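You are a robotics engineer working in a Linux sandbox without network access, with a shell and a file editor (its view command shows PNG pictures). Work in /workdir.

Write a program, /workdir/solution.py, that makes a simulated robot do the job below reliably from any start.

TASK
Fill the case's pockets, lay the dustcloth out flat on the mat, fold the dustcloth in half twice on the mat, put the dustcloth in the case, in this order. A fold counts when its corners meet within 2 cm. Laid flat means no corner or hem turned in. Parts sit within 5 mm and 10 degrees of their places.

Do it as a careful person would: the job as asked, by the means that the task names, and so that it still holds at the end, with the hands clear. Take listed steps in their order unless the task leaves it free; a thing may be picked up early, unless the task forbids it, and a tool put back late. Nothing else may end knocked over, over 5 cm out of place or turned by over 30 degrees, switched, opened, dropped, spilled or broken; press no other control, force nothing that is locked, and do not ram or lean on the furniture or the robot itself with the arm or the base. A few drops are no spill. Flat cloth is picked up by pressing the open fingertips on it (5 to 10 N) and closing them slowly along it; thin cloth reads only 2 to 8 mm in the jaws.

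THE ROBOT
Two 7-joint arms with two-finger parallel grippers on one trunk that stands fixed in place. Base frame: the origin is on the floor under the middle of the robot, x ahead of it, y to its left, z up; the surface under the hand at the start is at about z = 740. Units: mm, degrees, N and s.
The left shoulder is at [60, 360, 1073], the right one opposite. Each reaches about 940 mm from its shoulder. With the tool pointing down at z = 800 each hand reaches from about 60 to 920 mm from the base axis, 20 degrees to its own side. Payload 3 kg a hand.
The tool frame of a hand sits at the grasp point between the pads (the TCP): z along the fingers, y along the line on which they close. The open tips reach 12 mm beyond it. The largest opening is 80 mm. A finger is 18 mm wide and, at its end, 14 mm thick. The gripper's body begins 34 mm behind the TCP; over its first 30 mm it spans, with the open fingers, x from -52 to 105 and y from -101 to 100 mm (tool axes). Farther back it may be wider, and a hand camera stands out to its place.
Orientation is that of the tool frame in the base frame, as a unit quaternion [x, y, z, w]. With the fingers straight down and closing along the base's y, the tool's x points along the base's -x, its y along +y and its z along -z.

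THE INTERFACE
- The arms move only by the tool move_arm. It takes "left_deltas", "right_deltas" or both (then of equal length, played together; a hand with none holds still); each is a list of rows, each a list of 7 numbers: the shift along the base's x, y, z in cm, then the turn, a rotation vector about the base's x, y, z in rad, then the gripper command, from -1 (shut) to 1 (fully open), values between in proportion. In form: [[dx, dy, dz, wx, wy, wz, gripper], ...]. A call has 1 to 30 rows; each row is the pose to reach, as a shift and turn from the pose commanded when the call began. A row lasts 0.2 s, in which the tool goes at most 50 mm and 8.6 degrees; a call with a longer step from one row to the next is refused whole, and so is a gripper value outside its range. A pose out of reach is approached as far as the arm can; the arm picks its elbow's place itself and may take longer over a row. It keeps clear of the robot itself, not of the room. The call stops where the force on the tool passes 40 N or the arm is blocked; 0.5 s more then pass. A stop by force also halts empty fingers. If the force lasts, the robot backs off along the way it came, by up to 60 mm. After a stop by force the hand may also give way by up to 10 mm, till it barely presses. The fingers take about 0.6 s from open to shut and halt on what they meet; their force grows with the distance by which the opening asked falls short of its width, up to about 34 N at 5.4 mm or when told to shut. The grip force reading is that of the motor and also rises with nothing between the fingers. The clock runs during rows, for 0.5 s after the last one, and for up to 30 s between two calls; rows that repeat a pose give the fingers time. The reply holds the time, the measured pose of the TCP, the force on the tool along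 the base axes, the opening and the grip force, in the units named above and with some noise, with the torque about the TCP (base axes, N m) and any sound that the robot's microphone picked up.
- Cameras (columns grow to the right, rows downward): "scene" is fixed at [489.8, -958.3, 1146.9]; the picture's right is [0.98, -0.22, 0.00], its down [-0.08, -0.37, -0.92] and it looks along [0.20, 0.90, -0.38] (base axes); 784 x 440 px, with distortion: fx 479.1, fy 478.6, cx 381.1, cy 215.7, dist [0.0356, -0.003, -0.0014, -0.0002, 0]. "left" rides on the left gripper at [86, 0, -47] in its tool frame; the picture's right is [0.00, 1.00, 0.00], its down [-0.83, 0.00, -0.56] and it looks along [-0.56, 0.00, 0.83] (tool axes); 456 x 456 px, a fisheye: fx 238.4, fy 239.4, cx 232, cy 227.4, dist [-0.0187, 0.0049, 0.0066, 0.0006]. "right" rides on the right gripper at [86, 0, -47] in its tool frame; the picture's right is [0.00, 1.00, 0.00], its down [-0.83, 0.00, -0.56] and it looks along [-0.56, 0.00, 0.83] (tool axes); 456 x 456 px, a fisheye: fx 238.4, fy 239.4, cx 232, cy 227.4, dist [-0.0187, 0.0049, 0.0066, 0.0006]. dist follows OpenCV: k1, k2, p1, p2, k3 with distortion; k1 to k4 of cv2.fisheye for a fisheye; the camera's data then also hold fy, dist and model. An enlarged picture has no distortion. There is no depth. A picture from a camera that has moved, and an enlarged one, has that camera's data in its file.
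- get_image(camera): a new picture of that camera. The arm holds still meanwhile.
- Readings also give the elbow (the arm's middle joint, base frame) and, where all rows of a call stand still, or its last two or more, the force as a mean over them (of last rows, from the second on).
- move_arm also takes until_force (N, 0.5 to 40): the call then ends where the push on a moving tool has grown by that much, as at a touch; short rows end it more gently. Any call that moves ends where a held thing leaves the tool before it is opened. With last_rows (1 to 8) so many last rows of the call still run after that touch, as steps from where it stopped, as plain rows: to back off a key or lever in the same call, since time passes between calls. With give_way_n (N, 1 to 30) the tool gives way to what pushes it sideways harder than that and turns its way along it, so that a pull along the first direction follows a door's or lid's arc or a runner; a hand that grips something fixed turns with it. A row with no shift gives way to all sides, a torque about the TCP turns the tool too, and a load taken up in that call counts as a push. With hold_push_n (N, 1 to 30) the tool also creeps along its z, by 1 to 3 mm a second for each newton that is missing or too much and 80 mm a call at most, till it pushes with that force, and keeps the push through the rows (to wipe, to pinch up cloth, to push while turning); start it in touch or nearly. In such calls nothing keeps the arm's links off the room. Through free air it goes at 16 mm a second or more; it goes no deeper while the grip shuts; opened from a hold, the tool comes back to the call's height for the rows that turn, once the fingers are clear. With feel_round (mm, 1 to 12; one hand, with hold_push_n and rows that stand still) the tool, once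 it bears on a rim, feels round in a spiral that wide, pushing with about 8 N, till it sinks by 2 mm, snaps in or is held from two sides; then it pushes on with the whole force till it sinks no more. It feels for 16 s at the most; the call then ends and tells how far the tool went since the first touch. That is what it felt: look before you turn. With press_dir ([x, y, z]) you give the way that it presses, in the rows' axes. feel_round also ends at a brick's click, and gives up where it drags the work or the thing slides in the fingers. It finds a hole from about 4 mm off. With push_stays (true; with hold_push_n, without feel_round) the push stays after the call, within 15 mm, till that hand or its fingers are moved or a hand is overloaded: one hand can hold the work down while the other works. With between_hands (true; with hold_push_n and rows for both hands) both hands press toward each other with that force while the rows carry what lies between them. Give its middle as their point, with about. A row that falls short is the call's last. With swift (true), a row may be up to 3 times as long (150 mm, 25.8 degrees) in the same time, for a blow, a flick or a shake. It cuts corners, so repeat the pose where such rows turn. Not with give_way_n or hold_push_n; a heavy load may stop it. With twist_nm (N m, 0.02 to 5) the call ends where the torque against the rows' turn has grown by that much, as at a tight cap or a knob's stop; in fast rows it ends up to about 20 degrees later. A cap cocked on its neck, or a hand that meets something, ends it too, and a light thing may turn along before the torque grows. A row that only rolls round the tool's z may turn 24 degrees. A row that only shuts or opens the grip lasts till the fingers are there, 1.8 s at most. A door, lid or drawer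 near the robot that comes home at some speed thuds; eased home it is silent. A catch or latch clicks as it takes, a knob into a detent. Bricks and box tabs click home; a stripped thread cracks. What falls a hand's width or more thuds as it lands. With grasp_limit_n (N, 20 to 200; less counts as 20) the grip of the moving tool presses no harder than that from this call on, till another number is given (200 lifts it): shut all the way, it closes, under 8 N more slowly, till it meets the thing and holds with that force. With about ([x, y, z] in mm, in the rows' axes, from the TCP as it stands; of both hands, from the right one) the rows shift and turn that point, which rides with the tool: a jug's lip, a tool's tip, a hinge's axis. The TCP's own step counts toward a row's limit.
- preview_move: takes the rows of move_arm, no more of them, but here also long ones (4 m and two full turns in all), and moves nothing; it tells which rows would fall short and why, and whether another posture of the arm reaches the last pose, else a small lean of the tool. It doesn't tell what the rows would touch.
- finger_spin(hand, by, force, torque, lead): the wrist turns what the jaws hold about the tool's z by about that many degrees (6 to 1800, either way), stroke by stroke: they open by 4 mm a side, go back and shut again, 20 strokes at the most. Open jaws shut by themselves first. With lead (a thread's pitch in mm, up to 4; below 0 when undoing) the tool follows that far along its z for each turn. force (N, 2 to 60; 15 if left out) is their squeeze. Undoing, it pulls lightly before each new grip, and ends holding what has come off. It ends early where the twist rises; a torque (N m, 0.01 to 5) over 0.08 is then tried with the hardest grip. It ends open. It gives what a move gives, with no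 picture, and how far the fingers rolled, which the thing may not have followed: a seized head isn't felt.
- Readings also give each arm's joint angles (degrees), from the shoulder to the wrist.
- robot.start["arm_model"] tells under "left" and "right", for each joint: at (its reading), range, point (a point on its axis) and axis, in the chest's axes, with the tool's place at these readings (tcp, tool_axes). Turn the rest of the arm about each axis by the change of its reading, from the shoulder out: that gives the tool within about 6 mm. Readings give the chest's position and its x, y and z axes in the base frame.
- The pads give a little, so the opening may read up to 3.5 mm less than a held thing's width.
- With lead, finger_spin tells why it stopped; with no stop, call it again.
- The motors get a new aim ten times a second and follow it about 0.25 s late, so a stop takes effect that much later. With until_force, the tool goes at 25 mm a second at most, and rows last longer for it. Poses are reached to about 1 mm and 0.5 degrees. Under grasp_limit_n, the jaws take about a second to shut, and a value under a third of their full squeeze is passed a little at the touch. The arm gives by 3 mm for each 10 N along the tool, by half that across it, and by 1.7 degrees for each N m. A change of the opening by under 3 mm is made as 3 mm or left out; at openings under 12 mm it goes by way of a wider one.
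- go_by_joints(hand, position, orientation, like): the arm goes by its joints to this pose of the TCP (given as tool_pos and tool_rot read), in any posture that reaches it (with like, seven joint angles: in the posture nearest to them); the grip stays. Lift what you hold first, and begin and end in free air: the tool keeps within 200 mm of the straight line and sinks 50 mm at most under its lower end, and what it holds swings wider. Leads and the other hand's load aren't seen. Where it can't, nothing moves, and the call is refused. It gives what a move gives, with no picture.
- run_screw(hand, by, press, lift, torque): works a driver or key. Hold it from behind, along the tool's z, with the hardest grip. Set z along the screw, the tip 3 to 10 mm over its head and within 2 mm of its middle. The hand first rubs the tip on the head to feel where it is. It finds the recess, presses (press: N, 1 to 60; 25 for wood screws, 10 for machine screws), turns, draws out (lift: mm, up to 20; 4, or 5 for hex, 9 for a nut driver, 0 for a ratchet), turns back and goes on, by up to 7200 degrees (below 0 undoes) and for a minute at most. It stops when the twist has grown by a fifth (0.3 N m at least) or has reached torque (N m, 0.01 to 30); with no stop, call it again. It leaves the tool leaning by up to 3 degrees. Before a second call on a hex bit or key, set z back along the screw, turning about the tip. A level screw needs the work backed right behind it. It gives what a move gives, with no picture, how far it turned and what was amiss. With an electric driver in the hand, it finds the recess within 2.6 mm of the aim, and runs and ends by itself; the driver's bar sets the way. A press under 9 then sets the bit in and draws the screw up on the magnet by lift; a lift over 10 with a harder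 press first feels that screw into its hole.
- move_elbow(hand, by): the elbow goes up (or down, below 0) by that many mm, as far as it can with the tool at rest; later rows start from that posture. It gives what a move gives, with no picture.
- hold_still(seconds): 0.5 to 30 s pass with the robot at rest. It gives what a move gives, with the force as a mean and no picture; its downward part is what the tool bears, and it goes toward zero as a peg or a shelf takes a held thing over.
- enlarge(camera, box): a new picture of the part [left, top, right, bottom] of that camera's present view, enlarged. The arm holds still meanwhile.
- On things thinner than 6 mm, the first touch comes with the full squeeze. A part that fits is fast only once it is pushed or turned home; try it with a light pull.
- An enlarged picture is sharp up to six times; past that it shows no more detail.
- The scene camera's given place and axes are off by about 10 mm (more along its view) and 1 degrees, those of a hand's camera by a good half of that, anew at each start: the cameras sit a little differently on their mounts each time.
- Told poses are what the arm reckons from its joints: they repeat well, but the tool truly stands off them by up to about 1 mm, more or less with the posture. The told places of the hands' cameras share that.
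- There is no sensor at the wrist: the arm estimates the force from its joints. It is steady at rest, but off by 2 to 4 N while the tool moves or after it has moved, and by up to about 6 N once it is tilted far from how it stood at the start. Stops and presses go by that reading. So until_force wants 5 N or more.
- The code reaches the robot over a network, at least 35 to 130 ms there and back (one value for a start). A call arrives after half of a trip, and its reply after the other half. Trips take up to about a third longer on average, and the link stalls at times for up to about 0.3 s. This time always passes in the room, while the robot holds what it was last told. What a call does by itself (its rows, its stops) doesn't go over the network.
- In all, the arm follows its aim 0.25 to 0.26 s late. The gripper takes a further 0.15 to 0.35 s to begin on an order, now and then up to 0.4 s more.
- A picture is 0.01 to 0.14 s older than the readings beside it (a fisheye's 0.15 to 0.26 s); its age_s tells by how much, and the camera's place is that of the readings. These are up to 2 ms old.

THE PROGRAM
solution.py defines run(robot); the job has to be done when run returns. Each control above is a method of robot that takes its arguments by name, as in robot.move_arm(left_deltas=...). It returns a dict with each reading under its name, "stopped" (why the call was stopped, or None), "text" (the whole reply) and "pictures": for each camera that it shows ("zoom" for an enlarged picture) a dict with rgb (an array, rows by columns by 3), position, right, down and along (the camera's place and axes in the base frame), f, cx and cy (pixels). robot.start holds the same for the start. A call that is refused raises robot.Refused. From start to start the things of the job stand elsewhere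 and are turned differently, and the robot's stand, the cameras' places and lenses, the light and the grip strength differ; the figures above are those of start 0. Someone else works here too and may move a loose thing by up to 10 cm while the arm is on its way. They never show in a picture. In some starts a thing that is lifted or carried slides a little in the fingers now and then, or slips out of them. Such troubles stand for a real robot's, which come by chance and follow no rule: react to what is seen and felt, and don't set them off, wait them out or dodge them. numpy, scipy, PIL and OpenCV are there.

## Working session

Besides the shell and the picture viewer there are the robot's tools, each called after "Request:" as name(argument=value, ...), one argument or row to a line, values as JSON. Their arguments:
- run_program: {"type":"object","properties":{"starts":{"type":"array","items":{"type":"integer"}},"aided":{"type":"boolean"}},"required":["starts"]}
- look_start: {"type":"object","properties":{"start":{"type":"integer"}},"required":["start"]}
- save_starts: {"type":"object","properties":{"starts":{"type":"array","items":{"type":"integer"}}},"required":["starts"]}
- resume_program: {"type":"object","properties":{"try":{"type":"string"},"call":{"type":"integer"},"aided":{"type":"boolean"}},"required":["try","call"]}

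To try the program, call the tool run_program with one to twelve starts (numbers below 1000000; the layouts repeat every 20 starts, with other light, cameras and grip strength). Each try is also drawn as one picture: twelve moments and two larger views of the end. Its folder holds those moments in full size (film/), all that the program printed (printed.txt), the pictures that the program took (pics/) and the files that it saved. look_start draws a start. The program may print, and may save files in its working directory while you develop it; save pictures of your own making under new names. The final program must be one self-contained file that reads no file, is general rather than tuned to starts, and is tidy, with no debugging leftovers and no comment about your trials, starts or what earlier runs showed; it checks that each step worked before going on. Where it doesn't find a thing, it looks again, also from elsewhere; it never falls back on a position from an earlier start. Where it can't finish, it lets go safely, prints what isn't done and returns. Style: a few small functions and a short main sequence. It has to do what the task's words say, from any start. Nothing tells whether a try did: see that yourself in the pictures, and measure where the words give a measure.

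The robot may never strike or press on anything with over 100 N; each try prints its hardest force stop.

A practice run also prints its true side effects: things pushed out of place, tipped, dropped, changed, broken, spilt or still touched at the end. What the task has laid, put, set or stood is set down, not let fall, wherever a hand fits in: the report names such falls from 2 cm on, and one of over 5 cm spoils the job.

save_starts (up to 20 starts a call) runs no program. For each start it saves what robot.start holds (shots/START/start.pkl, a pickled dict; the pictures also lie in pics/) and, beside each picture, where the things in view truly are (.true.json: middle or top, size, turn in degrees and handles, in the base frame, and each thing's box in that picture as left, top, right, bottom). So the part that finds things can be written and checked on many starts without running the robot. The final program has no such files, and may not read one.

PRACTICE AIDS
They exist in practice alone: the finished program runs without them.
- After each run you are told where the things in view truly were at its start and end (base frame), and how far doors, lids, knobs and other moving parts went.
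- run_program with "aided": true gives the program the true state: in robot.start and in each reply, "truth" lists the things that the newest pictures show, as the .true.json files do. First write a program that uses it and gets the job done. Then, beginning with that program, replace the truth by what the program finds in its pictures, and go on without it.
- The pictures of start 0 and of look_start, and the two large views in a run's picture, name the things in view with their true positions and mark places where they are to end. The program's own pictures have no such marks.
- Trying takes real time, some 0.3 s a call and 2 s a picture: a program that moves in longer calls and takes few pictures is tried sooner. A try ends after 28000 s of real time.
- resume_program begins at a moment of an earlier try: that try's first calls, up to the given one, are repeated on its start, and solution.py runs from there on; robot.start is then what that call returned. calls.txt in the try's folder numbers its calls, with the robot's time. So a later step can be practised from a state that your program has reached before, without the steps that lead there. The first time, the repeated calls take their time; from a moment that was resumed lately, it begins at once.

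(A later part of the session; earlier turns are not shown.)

```bash
cd /workdir; cat dev/src/10_core.py
```

```text
"""Fill the kit case's pockets, spread the dustcloth, fold it twice and stow it in the case.

Lengths are in mm and angles in degrees, in the robot's base frame. A hand's attitude is (facing, lean, roll):
the compass direction of its camera side, how far the fingers lean that way, and their sideways lean.
"""
from dataclasses import dataclass
from functools import cached_property

import cv2
import numpy as np
from scipy.optimize import least_squares
from scipy.spatial.transform import Rotation

UP = np.array([0.0, 0.0, 1.0])
LENS = np.array([86.0, 0.0, -47.0])
CAMERA_AXES = np.array([[0, 1, 0], [-0.8275, 0, -0.5615], [-0.5615, 0, 0.8275]])
GAZE = np.array([-0.37, 0.0, 0.93])
FULL_OPENING = 80.0


class Trouble(Exception):
    """A step has failed in a way that the program cannot mend."""


class Mishap(Exception):
    """Something has slipped or was not where it seemed, so that the step has to be taken up anew."""


# ---------------------------------------------------------------- geometry

def vec(*parts):
    return np.hstack(parts).astype(float)


def norm(v):
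    return np.linalg.norm(v, axis=-1)


def unit(v):
    return v / np.maximum(norm(v), 1e-9)[..., None]


def heading(angle):
    return np.stack([np.cos(np.radians(angle)), np.sin(np.radians(angle)), np.zeros_like(angle)], -1)


def bearing(v):
    return np.degrees(np.arctan2(v[..., 1], v[..., 0]))


def wrap(angle, period=360):
    return (angle + period / 2) % period - period / 2


def turn(yaw, pitch=0.0, roll=0.0):
    return Rotation.from_euler("ZYX", [yaw, pitch, roll], degrees=True)


def tool_turn(attitude):
    return Rotation.from_euler("ZXY", [attitude[0], attitude[2], -attitude[1]], degrees=True) * turn(0, 0, 180)


def attitude_of(rot):
    facing, roll, pitch = (rot * turn(0, 0, 180)).as_euler("ZXY", degrees=True)
    return vec(facing, -pitch, roll)


def lattice(xs, ys, zs):
    return np.stack(np.meshgrid(xs, ys, zs, indexing="ij"), -1).reshape(-1, 3).astype(float)


def disc(radius):
    return cv2.getStructuringElement(cv2.MORPH_ELLIPSE, (2 * radius + 1, 2 * radius + 1))


def filled_hull(shape, px):
    hull = cv2.convexHull(np.round(np.clip(px, -1e4, 1e4) * 16).astype(np.int32))
    return cv2.fillConvexPoly(np.zeros(shape[:2], np.uint8), hull, 1, shift=4) > 0


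def grown(mask, radius):
    """The mask widened by so many pixels, or narrowed if below zero."""
    return (cv2.dilate if radius > 0 else cv2.erode)(mask.astype(np.uint8), disc(abs(int(radius)))) > 0


def block(x, y, z):
    """The corners of a box of this size that stands on the origin."""
    return lattice([-x / 2, x / 2], [-y / 2, y / 2], [0, z])


def rings(*levels, sides=36):
    """Points on circles about the z axis, each given as (radius, height)."""
    return np.vstack([radius * heading(np.arange(sides) * 360 / sides) + z * UP for radius, z in levels])


@dataclass
class Pose:
    at: np.ndarray
    rot: Rotation

    def __call__(self, points):
        return np.asarray(points) @ self.rot.as_matrix().T + self.at

    def __mul__(self, other):
        return Pose(self(other.at), self.rot * other.rot)

    def inverse(self):
        return Pose(-self.rot.inv().apply(self.at), self.rot.inv())

    @property
    def yaw(self):
        return bearing(self.rot.apply([1, 0, 0]))


class Plan:
    """A level raster about a point, for pictures and heights as seen from straight above."""

    def __init__(self, centre, half_x, half_y, cell):
        self.origin, self.cell = vec(centre[0] + half_x, centre[1] + half_y, centre[2]), cell
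        self.shape = int(2 * half_x / cell), int(2 * half_y / cell)

    def world(self, px):
        px = np.asarray(px, float)
        return self.origin - self.cell * np.stack([px[..., 1], px[..., 0], 0 * px[..., 0]], -1)

    def pixels(self, points):
        return (self.origin - np.asarray(points))[..., 1::-1] / self.cell

    @cached_property
    def points(self):
        return self.world(np.dstack(np.indices(self.shape)[::-1]))

    def footprint(self, points):
        return filled_hull(self.shape, self.pixels(points))


# ---------------------------------------------------------------- cameras

class View:
    """A picture with its camera; mount is the camera's true offset (shift, rotation vector) from its told place."""

    def __init__(self, picture, mount, grey=(1, 1, 1)):
        self.rgb, self.grey = np.ascontiguousarray(picture["rgb"]), np.float32(grey)
        self.focal = vec(picture["f"], picture.get("fy", picture["f"]))
        self.centre = vec(picture["cx"], picture["cy"])
        self.dist = np.array(picture["dist"], float) if picture.get("model") == "fisheye" else None
        axes = np.array([picture["right"], picture["down"], picture["along"]], float).T
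        self.told = Pose(vec(picture["position"]), Rotation.from_matrix(axes))
        self.remount(mount)

    def remount(self, mount):
        pose = self.told * Pose(mount[:3], Rotation.from_rotvec(mount[3:]))
        self.at, self.axes = pose.at, pose.rot.as_matrix()

    def pixels(self, points):
        seen = (np.asarray(points, float) - self.at) @ self.axes
        across, depth = seen[..., :2], seen[..., 2]
        if self.dist is None:
            return across / np.maximum(depth, 1e-3)[..., None] * self.focal + self.centre
        angle = np.minimum(np.arctan2(norm(across), depth), 1.4)
        radius = angle * np.polyval(vec(self.dist[::-1], 1), angle ** 2)
        return unit(across) * radius[..., None] * self.focal + self.centre

    def own_rays(self, px):
        flat = ((np.asarray(px, float) - self.centre) / self.focal).reshape(-1, 1, 2)
        if self.dist is not None:
            flat = cv2.fisheye.undistortPoints(flat, np.eye(3), self.dist)
        return unit(np.c_[flat.reshape(-1, 2), np.ones(len(flat))])

    def rays(self, px):
        return self.own_rays(px) @ self.axes.T

    def on_level(self, px, z):
        rays = self.rays(px)
        return self.at + rays * ((z - self.at[2]) / np.minimum(rays[:, 2:], -1e-3))

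    def sample(self, points, image=None):
        px = self.pixels(points).astype(np.float32)
        return cv2.remap(self.rgb if image is None else image, px[..., 0], px[..., 1], cv2.INTER_LINEAR)

    def colours(self, plan=None, blur=0.8):
        """White-balanced hue, saturation and brightness (the median being 1) of the picture or of its plan."""
        rgb = cv2.GaussianBlur(self.rgb / self.grey, (0, 0), blur)
        hue, saturation, value = cv2.split(cv2.cvtColor(self.sample(plan.points, rgb) if plan else rgb, cv2.COLOR_RGB2HSV))
        return hue, saturation, value / np.median(value[value > 0])

    def clear(self, points):
        """Which points are in the picture and not behind the camera's own hand, if that is open."""
        ray = unit((np.asarray(points, float) - self.at) @ self.axes)
        px = self.pixels(points)
        down = np.degrees(np.arctan2(ray[..., 1], ray[..., 2]))
        inside = np.all((px > 2) & (px < vec(self.rgb.shape[1::-1]) - 3), -1)
        return inside & (ray[..., 2] > 0.57) & ((down < 9) | ((down < 31) & (np.abs(ray[..., 0]) < 0.23)))


def fit_mount(views, plan):
    """The camera offset that makes rays to the same features meet best, or None if too few features match."""
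    sift, found = cv2.SIFT_create(contrastThreshold=0.015, enable_precise_upscale=True), []
    for view in views:
        grey = cv2.cvtColor(view.sample(plan.points), cv2.COLOR_RGB2GRAY)
        keys, codes = sift.detectAndCompute(grey, cv2.erode(view.clear(plan.points).astype(np.uint8), disc(4)))
        if len(keys) > 1:
            places = plan.world([key.pt for key in keys])
            found.append((view, view.own_rays(view.pixels(places)), places, codes))
    pairs = []
    for i, (one, rays, places, codes) in enumerate(found):
        for other, other_rays, other_places, other_codes in found[:i]:
            same = [(a.queryIdx, a.trainIdx) for a, b in cv2.BFMatcher().knnMatch(codes, other_codes, k=2)
                    if a.distance < 0.75 * b.distance and norm(places[a.queryIdx] - other_places[a.trainIdx]) < 60]
            if same:
                pairs.append((one, rays[np.array(same)[:, 0]], other, other_rays[np.array(same)[:, 1]]))

    def gaps(mount):
        for view in views:
            view.remount(mount)
        normals = [np.cross(a @ one.axes.T, b @ other.axes.T) for one, a, other, b in pairs]
        return vec(*[n @ (pair[0].at - pair[2].at) / np.maximum(norm(n), 0.02) for n, pair in zip(normals, pairs)],
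                   mount / [20, 20, 20, 0.04, 0.04, 0.04])

    mount = np.zeros(6)
    for scale in (3, 1, 0.4):
        mount = least_squares(gaps, mount, loss="cauchy", f_scale=scale, x_scale=[1, 1, 1, .005, .005, .005]).x
    return mount if np.sum(np.abs(gaps(mount)) < 1) > 60 else None


# ---------------------------------------------------------------- arms

class Hand:
    """One arm with its gripper and camera. A waypoint is (x, y, z, facing, lean, roll, opening)."""

    def __init__(self, rig, name, side):
        self.rig, self.name, self.side = rig, name, side
        self.shoulder = vec(rig.readings["chest position"]) + [60, 360 * side, 0]
        self.opening, self.mount, self.grey = FULL_OPENING, np.zeros(6), np.ones(3)

    def reading(self, what):
        return np.array(self.rig.readings[f"{self.name}_{what}"], float)

    @property
    def pose(self):
        return Pose(self.reading("tool_pos"), Rotation.from_quat(self.reading("tool_rot")))

    @property
    def here(self):
        return self.waypoint(self.pose.at, attitude_of(self.pose.rot))

    def wrist_middle(self, at):
        """The facing at which the last joint is in the middle of its range."""
        return bearing(vec(at) - self.shoulder) + 135 * self.side

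    def waypoint(self, at, attitude, opening=None):
        middle = self.wrist_middle(at)
        return vec(at, middle + wrap(attitude[0] - middle), attitude[1:], self.opening if opening is None else opening)

    def overreach(self, at, attitude):
        """By how much the wrist would be farther from the shoulder than a nearly straight arm allows."""
        along = tool_turn(attitude).apply(UP)
        flange = at - 207 * along - self.shoulder
        return np.hypot(flange @ along, norm(np.cross(flange, along)) - 88) - 700

    def reaches(self, at, attitude):
        return self.overreach(at, attitude) < 0 and abs(wrap(attitude[0] - self.wrist_middle(at))) < 155

    def drawn_in(self, waypoint):
        """The waypoint, brought level toward the shoulder if it lies beyond the arm's length."""
        for _ in range(3):
            excess = max(self.overreach(waypoint[:3], waypoint[3:6]) - 24, 0)
            waypoint = vec(waypoint[:2] - excess * unit(waypoint[:2] - self.shoulder[:2]), waypoint[2:])
        return waypoint

    def is_at(self, waypoint):
        askew = (tool_turn(waypoint[3:6]) * self.pose.rot.inv()).magnitude()
        return norm(self.pose.at - waypoint[:3]) < 8 and np.degrees(askew) < 3

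    def toward(self, at=None, attitude=None, opening=None):
        here = self.here
        return self.waypoint(here[:3] if at is None else at, here[3:6] if attitude is None else attitude, opening)

    def go(self, at=None, attitude=None, opening=None, **options):
        return self.rig.move({self: [self.toward(at, attitude, opening)]}, **options)

    def gazing(self, target, distance, attitude):
        """The waypoint from which the camera sees the target well clear of the fingers."""
        return self.waypoint(target - tool_turn(attitude).apply(LENS + distance * GAZE), attitude)

    def look(self, around=None):
        """A picture from the hand at rest: the whole view, or the part that holds the given points, enlarged."""
        if not self.rig.rested:
            self.rig.rest(0.5)
        if around is None:
            picture = self.rig.robot.get_image(camera=self.name)["pictures"][self.name]
        else:
            lens = self.rig.robot.start["pictures"][self.name]
            axes = self.pose.rot * Rotation.from_matrix(CAMERA_AXES.T)
            px = View({**lens, "position": self.pose(LENS), **dict(zip(("right", "down", "along"), axes.as_matrix().T))},
                      self.mount).pixels(around)
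            side = min(lens["rgb"].shape[:2])
            half = np.clip(np.ptp(px, axis=0).max() / 2, 40, side / 2)
            middle = np.clip((px.min(0) + px.max(0)) / 2, half, side - half)
            box = [int(edge) for edge in vec(middle - half, middle + half)]
            picture = self.rig.robot.enlarge(camera=self.name, box=box)["pictures"]["zoom"]
        return View(picture, self.mount, self.grey)


class Rig:
    """The robot with its latest readings."""

    def __init__(self, robot):
        self.robot, self.readings, self.rested = robot, robot.start, False
        self.left, self.right = Hand(self, "left", 1), Hand(self, "right", -1)
        self.hands = self.left, self.right

    def rest(self, seconds):
        self.readings, self.rested = self.robot.hold_still(seconds=seconds), True

    def play(self, rows, **options):
        """Runs the hands through their waypoints, one a row; tells whether they got through without the touch asked for."""
        deltas = {}
        for hand, points in rows.items():
            pose = hand.pose
            deltas[hand.name + "_deltas"] = [
                vec((p[:3] - pose.at) / 10, (tool_turn(p[3:6]) * pose.rot.inv()).as_rotvec(),
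                    np.clip(2 * p[6] / FULL_OPENING - 1, -1, 1)).tolist() for p in points]
            hand.opening = points[-1][6]
        try:
            self.readings, self.rested = self.robot.move_arm(**deltas, **options), False
        except self.robot.Refused as refusal:
            raise Mishap(refusal) from refusal
        stop = self.readings["stopped"]
        if stop and ("left the tool" in stop or "its limit" in stop or not options.keys() & {"until_force", "feel_round"}):
            raise Mishap(stop)
        return not stop

    def move(self, paths, speed=40.0, spin=6.5, **options):
        """Moves the hands together along paths with equally many waypoints, at speed mm and spin degrees a row."""
        corners = np.array([[hand.here, *path] for hand, path in paths.items()]).swapaxes(0, 1)
        rows = []
        for start, end in zip(corners, corners[1:]):
            way = end - start
            swing = np.hypot(np.abs(way[:, 3]) + np.abs(way[:, 5]), way[:, 4])
            count = int(np.ceil(max(norm(way[:, :3]).max() / speed, swing.max() / spin, 1)))
            rows += [[hand.drawn_in(w) for hand, w in zip(paths, start + way * k / count)] for k in range(1, count + 1)]
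        for chunk in np.array_split(np.array(rows), -(-len(rows) // 30)):
            if not self.play(dict(zip(paths, chunk.swapaxes(0, 1))), **options):
                return False
            if "hold_push_n" not in options and not all(hand.is_at(w) for hand, w in zip(paths, chunk[-1])):
                raise Mishap("a pose was out of reach")
        return True
```

```bash
cd /workdir; cat dev/xp.py; cat dev/debug.py
```

```text
MAX_CALLS, MAX_REAL = 200, 700
def tipped(attitude, angle, way=0.0):
    return attitude_of(Rotation.from_rotvec(np.radians(angle)*heading(way-90.0))*tool_turn(attitude))
def tip_wp(hand, point, attitude, opening, floor=742):
    rot=tool_turn(attitude); tip=rot.apply([0,0,12]); low=rot.apply(lattice([-9,9],[-opening/2-14,opening/2+14],[12]))[:,2].min()
    return hand.waypoint(vec(point[:2]-tip[:2],floor+0.6-low),attitude,opening)
def pinch(hand, point, attitude, opening=30, press=2.0, rows=10, push=7, floor=742, last=0):
    rig=hand.rig; h=hand
    w=tip_wp(hand,point,attitude,opening,floor)
    far=norm(h.pose.at[:2]-w[:2])>10
    rig.move({h:[vec(w[:2],max(h.pose.at[2],w[2]+(60 if far else 12)),w[3:]),w+vec(0,0,12,0,0,0,0)]})
    h.go(w[:3]-4*UP,w[3:6],until_force=5,speed=1.5); z=h.pose.at[2]
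    h.go(h.pose.at-press*UP,speed=0.7); f=h.reading('contact_force')[2]; t=rig.readings['time']
    try: rig.play({h:[h.toward(h.pose.at+vec(0.05*(k%2+1),0,0),opening=o) for k,o in enumerate([*np.linspace(opening,last,rows),0,0,0])]},**(dict(hold_push_n=push,press_dir=[0,0,-1]) if push else {}))
    except Mishap: say('MISHAP')
    t=rig.readings['time']-t; z1=h.pose.at[2]; f1=h.reading('contact_force')[2]; h.go(h.pose.at+8*UP,speed=4)
    say('pinch',h.name,point[:2],vec(attitude),(opening,press,rows,push,last),'touch',z-w[2],f,'end',z1-w[2],f1,'dt',t,'WIDTH',h.reading('width'))
    return h.reading('width')>0.6
def tc():
    t=tcloth(); return t and (t[0].astype(int).tolist(),t[1])
def top(rig,z=380):
    L,R=rig.hands
    rig.move({h:[h.toward(h.pose.at+60*UP)] for h in rig.hands})
    rig.move({R:[R.gazing(vec(730,-40,742),z,(0,20,0))],L:[L.waypoint(vec(500,330,1050),(90,0,0))]}); v=R.look(vec(730,-40,742)+block(340,420,0)); say(tc()); return v
def release(rig,hands,away=None,opening=30):
    rig.move({h:[h.toward(opening=opening)]*2+[h.toward(h.pose.at+40*UP+(away[h] if away else 0),opening=opening)] for h in hands},speed=10)
def side(box=(250,120,560,320)):
    _RIG[0].robot.enlarge(camera='scene',box=list(box))
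def touch(hand, point, attitude, opening, floor=742, press=0.0):
    w=tip_wp(hand,point,attitude,opening,floor)
    hand.rig.move({hand:[vec(w[:2],max(hand.pose.at[2],w[2]+60),w[3:]),w+vec(0,0,10,0,0,0,0)]})
    hand.go(w[:3]-4*UP,w[3:6],until_force=5,speed=1.5)
    return hand.pose.at[2]-w[2]
def lean_for(hand, point, facing):
    for lean in range(0,50,5):
        a=tipped((facing,0,0),lean,bearing(point-hand.shoulder))
        if hand.overreach(vec(point[:2],800),a)<-5: break
    return a

def both_up(rig):
    rig.move({h:[h.toward(vec(h.pose.at[:2],max(h.pose.at[2],900))),h.waypoint(vec(650,-50+200*h.side,900),(60*h.side,0,0))] for h in rig.hands})
def lean0(hand, point, facing):
    for lean in range(0,50,3):
        if hand.overreach(vec(point[:2],790),(facing,lean,0))<0: break
    return (facing,lean,0)
def hem_pinch(h, corner, along, inward, facing=None, opening=30, side=8, inset=8, lean=None, **k):
    p=vec(corner[:2],742)+heading(float(along))*(opening/2+side)+heading(float(inward))*inset
    f=inward+180 if facing is None else facing
    a=lean0(h,p,f) if lean is None else (f,lean,0)
    return pinch(h,p,a,opening,rows=int(opening/3.7),**k)
def unpinch(rig,hands,opening=34,slide=None,push=4):
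    rows={h:[h.toward()]*3+[h.toward(h.pose.at+(slide[h]*k/8 if slide else 0)+vec(0.05*(k%2),0,0),opening=opening*k/8) for k in range(1,9)] for h in hands}
    try: rig.play({h:r+[r[-1]]*2 for h,r in rows.items()},hold_push_n=push,press_dir=[0,0,-1])
    except Mishap as m: say(m)
    say('unpinched',*[vec(h.pose.at,h.reading('contact_force'),h.reading('width')) for h in hands])
def tpinch(h, p, a, opening, rows=10, push=7, twist=0, undo=True, pic=False):
    rig=h.rig; w=tip_wp(h,p,a,opening)
    rig.move({h:[vec(w[:2],max(h.pose.at[2],w[2]+25),w[3:]),w+vec(0,0,6,0,0,0,0)]})
    t0=rig.readings['time']
    try:
        rig.play({h:[w+vec(0,0,z,0,0,0,0) for z in (4,2.5,1,0,-0.5)]})
        f0=h.reading('contact_force')[2]
        for n in range(4):
            op=min(opening,h.reading('width'))
            try:
                rig.play({h:[h.toward(opening=op)]*(3 if n==0 else 0)+[h.toward(h.pose.at+vec(0.05*(k%2+1),0,0),opening=o) for o,k in zip([*np.arange(op,0,-opening/rows),0,0],range(99))]},hold_push_n=push,press_dir=[0,0,-1]); break
            except Mishap as m:
                if 'left the tool' not in str(m): raise
    except Mishap: say('MISHAP'); f0=0
    f1=h.reading('contact_force')[2]; z=h.pose.at[2]; t=rig.readings['time']-t0; w0=h.reading('width')
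    try: h.go(h.pose.at+14*UP,speed=5)
    except Mishap: pass
    wd=h.reading('width')
    say('pinch',h.name,p[:2],vec(a),'open',opening,'rows',rows,'push',push,'twist',twist,'f',f0,f1,'z',z-w[2],'dt',t,'WIDTH',w0,wd)
    if pic: h.look()
    if undo and wd>0.6:
        h.go(vec(h.pose.at[:2],z+1),speed=5); unpinch(rig,[h],opening+4); h.go(h.pose.at+10*UP,speed=5)
    return wd>0.6
def hem(h, corner, along, inward, facing=None, side=7, inset=7, lean=None):
    for op,push in ((44,9),(52,10),(60,10)):
        p=vec(corner[:2],742)+heading(float(along))*(op/2+side)+heading(float(inward))*inset
        f=inward+180 if facing is None else facing
        a=lean0(h,p,f) if lean is None else (f,lean,0)
        p=p+heading(float(f))*9*np.sign(a[1])*(abs(a[1])>5)*0.5
        h.rig.move({h:[h.toward(vec(p[:2],max(790,h.pose.at[2])),a,op)]})
        if tpinch(h,p,a,op,op//4,push,undo=False): return True
    raise Trouble('no pinch')
def spread(rig, most=60, force=5):
    L,R=rig.hands; d=unit(L.pose.at-R.pose.at)
    rig.move({h:[h.toward(h.pose.at+h.side*d*most)] for h in rig.hands},speed=2,until_force=force)
    rig.rest(0.5); say('spread',norm(L.pose.at-R.pose.at),L.reading('contact_force'),R.reading('contact_force'))
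    return norm(L.pose.at-R.pose.at)
def gaps():
    c=tcloth()[0]; return [round(float(norm(c[i]-c[j]))) for i,j in ((0,3),(1,2),(0,1),(2,3),(0,2),(1,3))]
def variant():
    import os
    for k in range(50):
        try: os.mkdir(f'/tmp/var/{k}'); return k
        except FileExistsError: pass
def close_on(h, opening, rows=11, push=9):
    rig=h.rig; t0=rig.readings['time']
    try:
        for n in range(4):
            op=min(opening,h.reading('width'))
            try:
                rig.play({h:[h.toward(opening=op)]*(3 if n==0 else 0)+[h.toward(h.pose.at+vec(0.05*(k%2+1),0,0),opening=o) for o,k in zip([*np.arange(op,0,-opening/rows),0,0],range(99))]},**(dict(hold_push_n=push,press_dir=[0,0,-1]) if push else {})); break
            except Mishap as m:
                if 'left the tool' not in str(m): raise
    except Mishap as m: say('MISHAP',m)
    w0=h.reading('width'); z=h.pose.at[2]
    try: h.go(h.pose.at+14*UP,speed=5)
    except Mishap: pass
    say('closed',h.name,'z',z,'dt',rig.readings['time']-t0,'WIDTH',w0,h.reading('width'))
    return h.reading('width')>0.6
def pin(h, p, a, tries=((44,9),(52,10),(60,10)), pic=False):
    for op,push in tries:
        w=tip_wp(h,vec(p[:2],0),a,op)
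        assert h.overreach(w[:3],w[3:6])<6, h.overreach(w[:3],w[3:6])
        h.rig.move({h:[vec(w[:2],max(h.pose.at[2],w[2]+25),w[3:]),w+vec(0,0,7,0,0,0,0)]})
        h.go(w[:3]-0.5*UP,speed=1.5)
        if pic: h.look()
        if close_on(h,op,op//4,push): return True
    raise Trouble('no pinch')
def pair(rig, mid, phi, span, tip=0, way=0, leanL=0, leanR=0):
    L,R=rig.hands; u=heading(float(phi))
    return {L:L.waypoint(mid+u*span/2,tipped((phi,leanL,0),tip,way)),R:R.waypoint(mid-u*span/2,tipped((phi+180,leanR,0),tip,way))}
def chain(rig,*ws): return {h:[w[h] for w in ws] for h in rig.hands}
def edge_wp(h,p,a,op,floor=742):
    """waypoint with the lowest edge of the fingertips on p"""
    return tip_wp(h,vec(p[:2],0)+heading(float(a[0]))*9*np.cos(np.radians(a[1]))*np.sign(a[1]),a,op,floor)
def close_both(rig,hands,opening,push=9,step=4):
    t0=rig.readings['time']
    for n in range(5):
        op=min(opening,max(h.reading('width') for h in hands))
        try:
            rig.play({h:[h.toward(opening=min(op,h.reading('width')))]*(3 if n==0 else 0)+[h.toward(h.pose.at+vec(0.05*(k%2+1),0,0),opening=min(o,h.reading('width'))) for o,k in zip([*np.arange(op,0,-step),0,0],range(99))] for h in hands},hold_push_n=push,press_dir=[0,0,-1]); break
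        except Mishap as m:
            if 'left the tool' not in str(m): raise
    w0=[h.reading('width') for h in hands]
    try: rig.move({h:[h.toward(h.pose.at+14*UP,opening=0)] for h in hands},speed=5)
    except Mishap: pass
    say('closed dt',rig.readings['time']-t0,'WIDTH',vec(*w0),vec(*[h.reading('width') for h in hands]))
def over_look(h,p,facing,half=60):
    a=(facing,15,0); h.rig.move({h:[h.waypoint(vec(p[:2],742+150)-tool_turn(a).apply(LENS),a,44)]}); return h.look(vec(p[:2],742)+block(2*half,2*half,0))
from scipy.signal import find_peaks
def hem_at(v,N,n):
    u=heading(bearing(n)+90); s=np.arange(-20,20,0.25); out=[]
    for lo,hi in ((22,36),(-36,-22)):
        prof=v.sample(vec(N[:2],743)+s[:,None,None]*n+np.linspace(lo,hi,15)[None,:,None]*u).astype(float).mean(1)
        edge=s[np.argmax(prof[:,0]>(prof[0,0]+prof[-1,0])/2)]
        pk,_=find_peaks(-prof[:,2]/prof[:,0],prominence=0.08)
        st=[x for x in s[pk] if x>edge+2.5]
        out.append((edge,max(st)-edge-5))
    return np.array(out)
def bite(h,p,way,opening=50,inside=32,push=8,share=1.0):
    """across a crease at p; way points into the cloth"""
    rig=h.rig; n=heading(float(way)); a=(180,0,0); w=tip_wp(h,vec(p[:2],0)+n*(inside-opening/2),a,opening,744)
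    rig.move({h:[w+vec(0,0,70,0,0,0,0),w+vec(0,0,12,0,0,0,0)]}); h.go(w[:3],speed=1.5); h.look()
    for k in range(5):
        op=min(opening,h.reading('width')); at=h.pose.at
        try:
            rig.play({h:[h.toward(opening=op)]*(3 if k==0 else 0)+[h.toward(at+share*n*(op-o)/2,opening=o) for o in [*np.arange(op,0,-4),0,0]]},hold_push_n=push,press_dir=[0,0,-1]); break
        except Mishap as m:
            if 'left the tool' not in str(m): raise
    say('bite',h.reading('width'),h.pose.at-w[:3],tc(),gaps()); h.look()
def stroke(h,p,a,shift,opening=44,floor=742,push=4):
    w=tip_wp(h,vec(p[:2],0),a,opening,floor)
    h.rig.move({h:[vec(w[:2],max(h.pose.at[2],w[2]+70),w[3:]),w+vec(0,0,12,0,0,0,0)]})
    h.go(w[:3]+0.5*UP,speed=1.5); h.look(); h.rig.move({h:[h.toward()]*3+[h.toward(h.pose.at+shift)]},speed=3,hold_push_n=push,press_dir=[0,0,-1]); say('stroke',h.pose.at-w[:3],tc(),gaps())
    h.go(h.pose.at+60*UP,speed=15)
def hook_wp(h,q,tilt,opening,way=0.0):
    a=tipped((way+90*h.side,0,0),tilt,way); rot=tool_turn(a); u=heading(way)*np.cos(np.radians(tilt))+UP*np.sin(np.radians(tilt))
    return h.waypoint(q-rot.apply([0,0,12])+u*opening/2,a,opening)
def preview(paths):
    rig=_RIG[0]; d={}
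    for h,pts in paths.items():
        pose=h.pose; d[h.name+'_deltas']=[vec((p[:3]-pose.at)/10,(tool_turn(p[3:6])*pose.rot.inv()).as_rotvec(),np.clip(2*p[6]/80-1,-1,1)).tolist() for p in pts]
    return rig.robot._r.preview_move(**d)['text']
def at_tip(h,p,a,op=0): return h.waypoint(p-tool_turn(a).apply([0,0,12]),a,op)
def tips(h): return h.pose([0,0,12])
import re
def pv(paths):
    t=preview(paths); return ' | '.join(l[:5]+' '+(re.search(r'\((row.*?mm)',l).group(1) if '(row' in l else l[:40]) for l in t.split('\n'))
def up(w,z): return w+vec(0,0,z,0,0,0,0)
def ends():
    c=tcloth()[0]; o=np.argsort(c[:,0]); return c,o,c[o[:2]].mean(0),c[o[2:]].mean(0)
def bite2(h,p,way,facing,opening,inside,tilt=6,push=8):
    rig=h.rig; n=heading(float(way)); a=tipped((facing,0,0),tilt,way); w=tip_wp(h,vec(p[:2],0)+n*(inside-opening/2),a,opening,742)
    rig.move({h:[up(w,70),up(w,12)]}); h.go(w[:3],speed=1.5); h.look(); u=n*np.cos(np.radians(tilt))
    for k in range(5):
        op=min(opening,h.reading('width')); at=h.pose.at
        try:
            rig.play({h:[h.toward(opening=op)]*(3 if k==0 else 0)+[h.toward(at+u*(op-o)/2,opening=o) for o in [*np.arange(op,0,-4),0,0]]},hold_push_n=push,press_dir=[0,0,-1]); break
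        except Mishap as m:
            if 'left the tool' not in str(m): raise
    say('bite',h.reading('width'),h.pose.at-w[:3],tc(),gaps()); h.look()
def stow(R,way,facing,x=676):
    rig=R.rig; at=R.pose.at; n=heading(float(way))
    rig.move({R:[R.toward(at+[0,0,15],opening=0)]},speed=5)
    rig.move({R:[R.toward(at+30*n+90*UP,(facing,0,0)),R.toward(at+100*n+200*UP,(facing,0,0))]},speed=14); rig.rest(0.5); say('HANG',R.reading('width'),tc(),gaps()); side((250,100,500,350))
    f=facing+90-way
    B=lambda y,z,tip=0: R.waypoint(vec(x,y,z),tipped((f,0,0),tip,90))
    rig.move({R:[B(-200,960,10),B(-225,940,20)]},speed=14,spin=4); rig.rest(1); say(tc(),gaps())
    rig.move({R:[B(-340,860,20),B(-420,815,10),B(-480,778,0)]},speed=10,spin=3); say(tc(),gaps())
    rig.move({R:[R.toward(opening=24)]*2+[R.toward(R.pose.at+[0,-15,10],opening=24),R.toward(R.pose.at+[0,-20,100],opening=24)]},speed=10)
    rig.move({R:[R.gazing(vec(676,-410,744),260,(f,10,0))]}); R.look(vec(676,-410,744)+block(200,250,40)); say('STOWED',tc(),gaps())


# ======== DEV RECORDER
import pickle as _pk, time as _time
def _log(*a):
    with open('log.txt', 'a') as f: print(*a, file=f)
MAX_CALLS, MAX_REAL, VERBOSE = 900, 1500, 70
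class _Rec:
    def __init__(s, robot):
        s._r = robot; s.start = robot.start; s.Refused = robot.Refused; s.shots = []; s.last = robot.start; s.n = 0; s.count = 0; s.t0 = _time.time(); s.tag = ''; s.truth = robot.start.get('truth')
    def __getattr__(s, name):
        f = getattr(s._r, name)
        def g(**k):
            if s.count > MAX_CALLS or _time.time() - s.t0 > MAX_REAL: raise SystemExit('dev limit')
            s.count += 1
            r = f(**k); s.n += 1
            if 'left_tool_pos' in r: s.last = r
            if r.get('truth'): s.truth = r['truth']
            if r.get('stopped') and 'as was asked' not in r['stopped']: _log('   [stop]', s.n, r['stopped'][:int(VERBOSE)], r.get('left_contact_force'), r.get('right_contact_force'))
            if 'sound' in r.get('text', '') or 'short' in r.get('text', ''): _log('   [text]', s.n, [l[:10]+l[-75:] for l in r['text'].split('\n') if 'sound' in l or 'short' in l])
            for c, p in r.get('pictures', {}).items():
                p = dict(p); p['cam'] = k.get('camera'); p['tag'] = f'c{s.n} {s.tag}'; p['truth'] = r.get('truth'); p['call'] = s.n
                p['read'] = {a: b for a, b in s.last.items() if a not in ('pictures', 'text', 'arm_model', 'truth')}
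                p['mount'] = getattr(_RIG[0], k.get('camera'), None).mount.copy() if _RIG and k.get('camera') in ('left', 'right') else None
                s.shots.append(p)
            return r
        return g
_RIG = []
_rig_init = Rig.__init__
def _init(self, robot):
    _rig_init(self, robot); _RIG[:] = [self]
Rig.__init__ = _init
def say(*a):
    r = _RIG[0].robot
    _log(f"[{r.n} t{r.last['time']}]", *[np.round(x, 1) if isinstance(x, (np.ndarray, float)) else x for x in a])
def truth(name):
    for t in _RIG[0].robot.truth or []:
        if t['name'] == name: return t
np.set_printoptions(suppress=True, linewidth=200)
def _wrap(fn):
    def run(robot):
        rec = _Rec(robot); t0 = _time.time()
        try: fn(rec)
        finally:
            _pk.dump(rec.shots, open('shots.pkl', 'wb')); _log('real', round(_time.time() - t0), 'cpu', round(_time.process_time()))
    return run
import glob as _glob
def checkpoint(bench, name='cp', **extra):
    rig = bench.rig; rig.rest(0.5); r = rig.robot
    state = dict(time=r.last['time'], pos=vec(r.last['left_tool_pos'], r.last['right_tool_pos']), call=r.n, lens={c: dict(p) for c, p in r.start['pictures'].items()},
                 hands={h.name: (h.mount, h.grey, h.opening) for h in rig.hands}, mat=(bench.mat.at, bench.mat.rot.as_quat()), case=(bench.case.at, bench.case.rot.as_quat()),
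                 parts={p.name: (q.at, q.rot.as_quat()) for p, q in bench.parts.items()}, extra=extra)
    _pk.dump(state, open(f'{name}_{r.n}.pkl', 'wb')); say('CHECKPOINT', name, r.n)
def restore(robot):
    best = None
    for f in _glob.glob('/workdir/runs/*/cp*.pkl'):
        s = _pk.load(open(f, 'rb'))
        d = abs(s['time'] - robot.start['time']) + norm(s['pos'] - vec(robot.start['left_tool_pos'], robot.start['right_tool_pos']))
        if best is None or d < best[0]: best = d, s, f
    d, s, f = best; _log('restored', f, d)
    robot.start = dict(robot.start, pictures=s['lens']); robot.n = s['call']
    bench = Bench(Rig(robot)); P = lambda a: Pose(a[0], Rotation.from_quat(a[1]))
    for h in bench.rig.hands: h.mount, h.grey, h.opening = s['hands'][h.name]
    bench.mat, bench.case = P(s['mat']), P(s['case'])
    bench.parts = {p: P(s['parts'][p.name]) for p in PARTS if p.name in s['parts']}
    bench.extra = s['extra']
    return bench
def tcloth():
    t = truth('dustcloth')
    return t and (np.array(t['own_corners']), t.get('lies_open'))
def scene():
    _RIG[0].robot.get_image(camera='scene')
```

```bash
cd /workdir; cat dev/src/20_things.py dev/src/30_bench.py
```

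```text
# ---------------------------------------------------------------- the things and how they look

TABLE_Z = 740.0
MAT_SIZE, MAT_THICKNESS = (360, 420), 2.0
CASE_SIZE, POCKET_DEPTH = (350, 250, 46), 14.0
BAY_MIDDLE, BAY_SIZE = vec(-74, 0, 4), (192, 240)


def tinted(middle, spread, least_saturation):
    """A test for a hue; a strictness above 1 asks for more saturation."""
    return lambda hue, saturation, value, strictness=1: (
        (np.abs(wrap(hue - middle)) < spread) & (saturation > least_saturation * strictness))


def white(hue, saturation, value, strictness=1):
    return (saturation < 0.22) & (value > 0.5 + 0.8 * strictness)


table_green = tinted(130, 45, 0.11)
case_blue = tinted(212, 25, 0.2)
pocket_yellow = tinted(44, 24, 0.3)
STRICTNESS = 1, 1.35, 1.8


@dataclass(eq=False)
class Part:
    """A part as it stands in its pocket, from the middle of its foot: shape has the colour, rest has not."""
    name: str
    colour: object
    shape: np.ndarray
    grip_height: float
    pocket_at: tuple
    pocket: np.ndarray
    rest: np.ndarray = None

    @property
    def body(self):
        return self.shape if self.rest is None else np.vstack([self.shape, self.rest])

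    @property
    def is_round(self):
        return len(self.pocket) > 8


BOTTLE = Part("thread lock bottle", tinted(0, 13, 0.3), rings((13, 0), (13, 48)), 46,
              (143, 12), rings((14.5, 0)), rings((6, 58), (2, 80)))
POT = Part("grease pot", white, rings((23, 40), (22, 42)), 33, (137, 85), rings((24.5, 0)), rings((22, 0)))
DRIVER = Part("short screwdriver", tinted(133, 25, 0.27),
              turn(30).apply(rings((11, 35), (16.5, 43), (16.5, 82), (11, 90), sides=6)), 70,
              (140.5, -70), rings((4, 0)), rings((1, 0), (2.7, 5)))
WAX = Part("wax stick", tinted(21, 11, 0.35), rings((10.5, 0), (10.5, 61), (9.5, 62)), 50, (62, 6), rings((12, 0)))
BOX = Part("bit box", tinted(49, 16, 0.28), np.vstack([block(34, 67, 26), block(31, 70, 26), block(31, 67, 28)]), 25,
           (62, -71.5), block(37, 73, 0))
TAPE = Part("tape roll", tinted(220, 18, 0.24), rings((27, 0), (27, 25)), 23, (62, 78.5), rings((28.5, 0)))
PARTS = BOTTLE, POT, DRIVER, BOX, WAX, TAPE
COMPASS = heading(np.arange(0, 360, 10))


def blobs(mask, least=20):
    outlines, _ = cv2.findContours(cv2.morphologyEx(mask.astype(np.uint8), cv2.MORPH_OPEN, disc(1)),
                                   cv2.RETR_EXTERNAL, cv2.CHAIN_APPROX_NONE)
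    return [outline[:, 0] for outline in outlines if cv2.contourArea(outline) > least]


def reach_gaps(view, points, outline, level):
    """By how much the points' silhouette reaches beyond an outline on that level, in each compass direction."""
    shadow = view.at + (points - view.at) * ((level - view.at[2]) / (points[:, 2:] - view.at[2]))
    return (shadow @ COMPASS.T).max(0) - (outline @ COMPASS.T).max(0)


def fit_silhouette(view, shape, guess, outline_px):
    """Slides and turns a shape about the vertical till its silhouette fits an outline. Gives its pose and the misfit."""
    middle = guess(shape.mean(0))
    outline = view.on_level(outline_px, middle[2])
    start = (outline.min(0) + outline.max(0)) / 2

    def moved(x):
        return Pose(start + vec(x[:2], 0), turn(x[2])) * Pose(guess.at - middle, guess.rot)

    def gaps(x):
        return reach_gaps(view, moved(x)(shape), outline, middle[2]) + x[3]

    fit = np.zeros(4)
    for scale in (3, 0.6):
        fit = least_squares(lambda x: vec(gaps(x), x[2] / 60, 3 * x[3]), fit, loss="cauchy", f_scale=scale,
                            x_scale=[1, 1, 3, 1], max_nfev=25).x
    return moved(fit), np.abs(gaps(fit)).mean() + abs(fit[3]) / 3


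def stances(part, z, long_way):
    """The poses in which a part may rest on a level, given the bearing of its silhouette's long side."""
    rots = [] if part is DRIVER else [turn(long_way + 90)]
    if part in (BOTTLE, DRIVER, WAX):
        rots.append(turn(long_way, 90))
    return [Pose((z - rot.apply(part.body)[:, 2].min()) * UP, rot) for rot in rots]


def is_upright(pose):
    return pose.rot.apply(UP)[2] > 0.7


def tip_first(view, part, pose):
    """The pose of a lying part, turned end for end if its bright tip shows at the other end."""
    middle, tip = part.shape.mean(0), part.rest.mean(0)
    other = pose * Pose(2 * middle, turn(0, 0, 180))
    line = np.linspace(0.75 * tip + 0.25 * middle, tip, 12)[None]
    return max(pose, other, key=lambda p: view.sample(p(line)).min(-1).mean())


def find_part(view, part, z, near=None, hidden=False):
    """The pose of the part, resting at height z, that best fits a blob of its colour, or None."""
    colours, fits = view.colours(), []
    for strictness in STRICTNESS:
        for outline in blobs(part.colour(*colours, strictness) & ~np.asarray(hidden)):
            middle, sides, angle = cv2.minAreaRect(np.float32(view.on_level(outline, z + 20)[:, :2]))
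            if 15 < min(sides) and max(sides) < 130 and (near is None or norm(near[:2] - middle) < 40):
                for stance in stances(part, z, angle + 90 * (sides[1] > sides[0])):
                    pose, misfit = fit_silhouette(view, part.shape, stance, outline)
                    fits.append((misfit + 0.5 * (not is_upright(pose) and part is not DRIVER), pose))
    misfit, pose = min(fits, key=lambda fit: fit[0], default=(np.inf, None))
    say("find", part.name, len(fits), misfit, pose and pose.at, pose and pose.yaw)
    if misfit > 2.2:
        return None
    return pose if part.rest is None or is_upright(pose) else tip_first(view, part, pose)


def find_pocket(view, part, expected):
    """The pose of the part's empty pocket, if the view shows it near the expected one."""
    hue, saturation, value = view.colours()
    yellow_rim = Pose(expected.at - (part is POT) * POCKET_DEPTH * UP, expected.rot)
    fits = [fit_silhouette(view, part.pocket, yellow_rim, outline) for strictness in STRICTNESS
            for outline in blobs(pocket_yellow(hue, saturation, value, strictness) | (part is DRIVER) & (value < 0.5))
            if norm(view.on_level(outline, expected.at[2]).mean(0) - expected.at) < 20]
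    pose, misfit = min(fits, key=lambda fit: fit[1], default=(None, np.inf))
    say("pocket", part.name, len(fits), misfit, pose and pose.at, pose and pose.yaw, "expected", expected.at)
    if misfit > 1.2:
        return None
    return Pose(vec(pose.at[:2], expected.at[2]), expected.rot if part.is_round else pose.rot)


def match_pattern(plan, evidence, pattern, yaws):
    """The pose on a plan that best lays a pattern over the evidence, both being lists of signed images, and its score."""
    best = -np.inf, None
    for yaw in yaws:
        patch = Plan(vec(0, 0, 0), 300, 300, plan.cell)
        score = sum(cv2.filter2D(np.float32(image), -1, np.float32(kernel / np.abs(kernel).sum()), borderType=cv2.BORDER_CONSTANT)
                    for image, kernel in zip(evidence, pattern(patch, turn(yaw))))
        _, top, _, px = cv2.minMaxLoc(score)
        best = max(best, (top / len(evidence), Pose(plan.world(px), turn(yaw))), key=lambda item: item[0])
    return best[::-1]


def signed(view, plan, colour):
    """+1 where the plan has the colour, -1 where it has not, 0 where it isn't seen."""
    return (2.0 * colour(*view.colours(plan)) - 1) * view.clear(plan.points)


def with_rim(mask, width):
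    return grown(mask, -1) * 1.0 - (grown(mask, width) & ~grown(mask, 1))


def find_mat(view):
    def pattern(patch, rot):
        inside = patch.footprint(rot.apply(block(*MAT_SIZE, 0)))
        return [-with_rim(inside, 6) * ~grown(inside, -10)]

    plan = Plan(vec(760, 0, TABLE_Z + MAT_THICKNESS), 420, 700, 3)
    pose, score = match_pattern(plan, [signed(view, plan, table_green)], pattern, np.arange(-20, 21, 2))
    return pose if score > 0.45 else None


def find_case(view):
    """The case's pose, with the origin in the middle of its underside."""
    def pattern(patch, rot):
        pockets = np.any([patch.footprint(rot.apply(part.pocket + vec(part.pocket_at, 0))) for part in PARTS], 0)
        outside = patch.footprint(rot.apply(block(*CASE_SIZE)))
        bay = patch.footprint(rot.apply(block(*BAY_SIZE, 0) + BAY_MIDDLE))
        return with_rim(pockets, 4), with_rim(bay, 8) * ~grown(bay, -10), -with_rim(outside, 5) * ~grown(outside, -6)

    plan = Plan(vec(760, -100, TABLE_Z + CASE_SIZE[2]), 420, 700, 2.5)
    evidence = [signed(view, plan, colour) for colour in (pocket_yellow, case_blue, table_green)]
    pose, score = match_pattern(plan, evidence, pattern, np.arange(-40, 41, 4))
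    pose, score = match_pattern(plan, evidence, pattern, pose.yaw + np.arange(-3, 4))
    return Pose(pose.at - CASE_SIZE[2] * UP, pose.rot) if score > 0.35 else None
# ---------------------------------------------------------------- the bench

def hand_points(opening):
    """Points on the outside of a hand, in its tool frame."""
    fingers = [lattice([-9, 0, 9], [side * (opening / 2 + out)], [z])
               for side in (1, -1) for out, z in ((0, 12), (7, 12), (14, 12), (14, -8), (21, -20), (28, -30))]
    across = np.linspace(-100, 100, 26)
    return np.vstack([*fingers, lattice([-22, -11, 0, 11, 22], across, [-34]), lattice([-32, 32], across, [-60, -80, -100]),
                      lattice([-52, -40], [-16, 0, 16], [-35, -55, -78]), lattice([70, 88, 105], [-15, 0, 15], [-34, -50]),
                      rings((45, -110), (45, -150), (50, -200)), rings((45, -110), sides=12) - [45, 45, 0]])


class Bench:
    """Where things were last seen."""

    plan = Plan(vec(780, 0, TABLE_Z), 390, 780, 3)

    def __init__(self, rig):
        self.rig, self.mat, self.case, self.parts = rig, None, None, {}
        self.cloth = np.zeros(self.plan.shape, bool)

    @property
    def foam_z(self):
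        return self.case.at[2] + CASE_SIZE[2]

    def pocket(self, part):
        return self.case * Pose(vec(part.pocket_at, CASE_SIZE[2]), turn(0))

    def heights(self, margin, without=None):
        """The lowest level at which a hand keeps a margin from everything, over the whole plan."""
        heights = np.full(self.plan.shape, self.mat.at[2] + 1)
        leaflet = self.mat.at[2] + 1.3 * (self.plan.points[..., 0] - self.mat.at[0] - MAT_SIZE[0] / 2 - 15)
        case, bay = (self.plan.footprint(self.case(box)) for box in (block(*CASE_SIZE), block(*BAY_SIZE, 0) + BAY_MIDDLE))
        tops = [(case, self.case(BAY_MIDDLE)[2] + 1), (case & ~bay, self.foam_z + 1.5), (self.cloth, TABLE_Z + 65)]
        for part, pose in self.parts.items():
            if part is not without:
                tops.append((self.plan.footprint(pose(part.body)), pose(part.body)[:, 2].max() + margin * 0.7))
        for footprint, top in tops:
            heights = np.maximum(heights, top * grown(footprint, margin / self.plan.cell))
        return np.maximum(heights, leaflet)

    def overlap(self, heights, points):
        """By how much the points would have to rise to be clear of the heights."""
        px = np.clip(np.round(self.plan.pixels(points)).astype(int), 0, np.array(self.plan.shape[::-1]) - 1)
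        return (heights[px[:, 1], px[:, 0]] - points[:, 2]).max()

    def travel(self, hand, goal, load=np.zeros((0, 3)), without=None):
        """Takes a hand and its load up, across and down to a waypoint, or as far down as is clear."""
        heights, points = self.heights(15, without), np.vstack([hand_points(max(hand.reading("width"), goal[6])), load])
        way = np.linspace(hand.here, goal, 25)
        floors = [w[2] + 10 + self.overlap(heights, Pose(w[:3], tool_turn(w[3:6]))(points)) for w in way]
        start, end = way[0].copy(), goal.copy()
        start[2], end[2] = np.maximum([start[2], end[2]], max(floors))
        start[6], goal = hand.opening, vec(goal[:2], max(goal[2], floors[-1]), goal[3:])
        return self.rig.move({hand: [start, end, goal]})


def parking(hand):
    return hand.waypoint(vec(450, 330 * hand.side, 1080), (180, 0, 0), FULL_OPENING)


def first_look(bench):
    """Finds the mat and the case, and from the mat's grey the colour cast of each camera."""
    rig = bench.rig
    rig.move({hand: [hand.toward(vec(hand.pose.at[:2], max(hand.pose.at[2], 1000)), opening=FULL_OPENING)] for hand in rig.hands})
    for x, shift, z in ((600, 0, 1100), (620, -120, 1150), (620, 120, 1150), (540, 0, 1200)):
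        rig.move({hand: [hand.waypoint(vec(x, 230 * hand.side + shift, z), (180, 0, 0))] for hand in rig.hands})
        views = {hand: hand.look() for hand in rig.hands}
        bench.mat = find_mat(views[rig.right]) or find_mat(views[rig.left])
        if bench.mat:
            spots = bench.mat(lattice(range(-150, 150, 5), range(-180, 180, 5), [0]))
            for hand, view in views.items():
                hand.grey = view.grey = np.median(view.sample(spots[None])[0][view.clear(spots)], 0).astype(np.float32)
            bench.case = find_case(views[rig.right])
            if bench.case:
                return
    raise Trouble("the mat and the case were not found")


def calibrate(bench):
    """Measures how the hand cameras sit, from views of the bench at several places and attitudes."""
    rig, middle = bench.rig, bench.mat.at + 20 * UP
    views = {hand: [] for hand in rig.hands}
    for distance in (250, 290):
        for x, y, facing, lean in ((20, -110, 180, 0), (20, 110, 180, 0), (-90, 0, 180, 10), (0, 0, 90, -12),
                                   (-90, 0, 80, 30), (30, 110, 10, 5), (30, -110, 10, 5), (70, 0, 10, 38)):
            rig.move({hand: [hand.gazing(middle + [x, y + 290 * hand.side, 0], distance, (facing * hand.side, lean, 0))]
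                      for hand in rig.hands})
            for hand in rig.hands:
                views[hand].append(hand.look())
        mounts = [fit_mount(views[hand], Plan(middle + [80, 290 * hand.side, 0], 340, 400, 1.0)) for hand in rig.hands]
        say("mounts", *[m if m is None else vec(m[:3], np.degrees(m[3:]) * 10) for m in mounts])
        if all(mount is not None for mount in mounts):
            rig.left.mount, rig.right.mount = mounts
            return views
    raise Trouble("the hand cameras could not be calibrated")


def survey(bench, hand, target, distance=350):
    bench.travel(hand, hand.gazing(target, distance, (10 * hand.side, 12, 0)))
    return hand.look()
```

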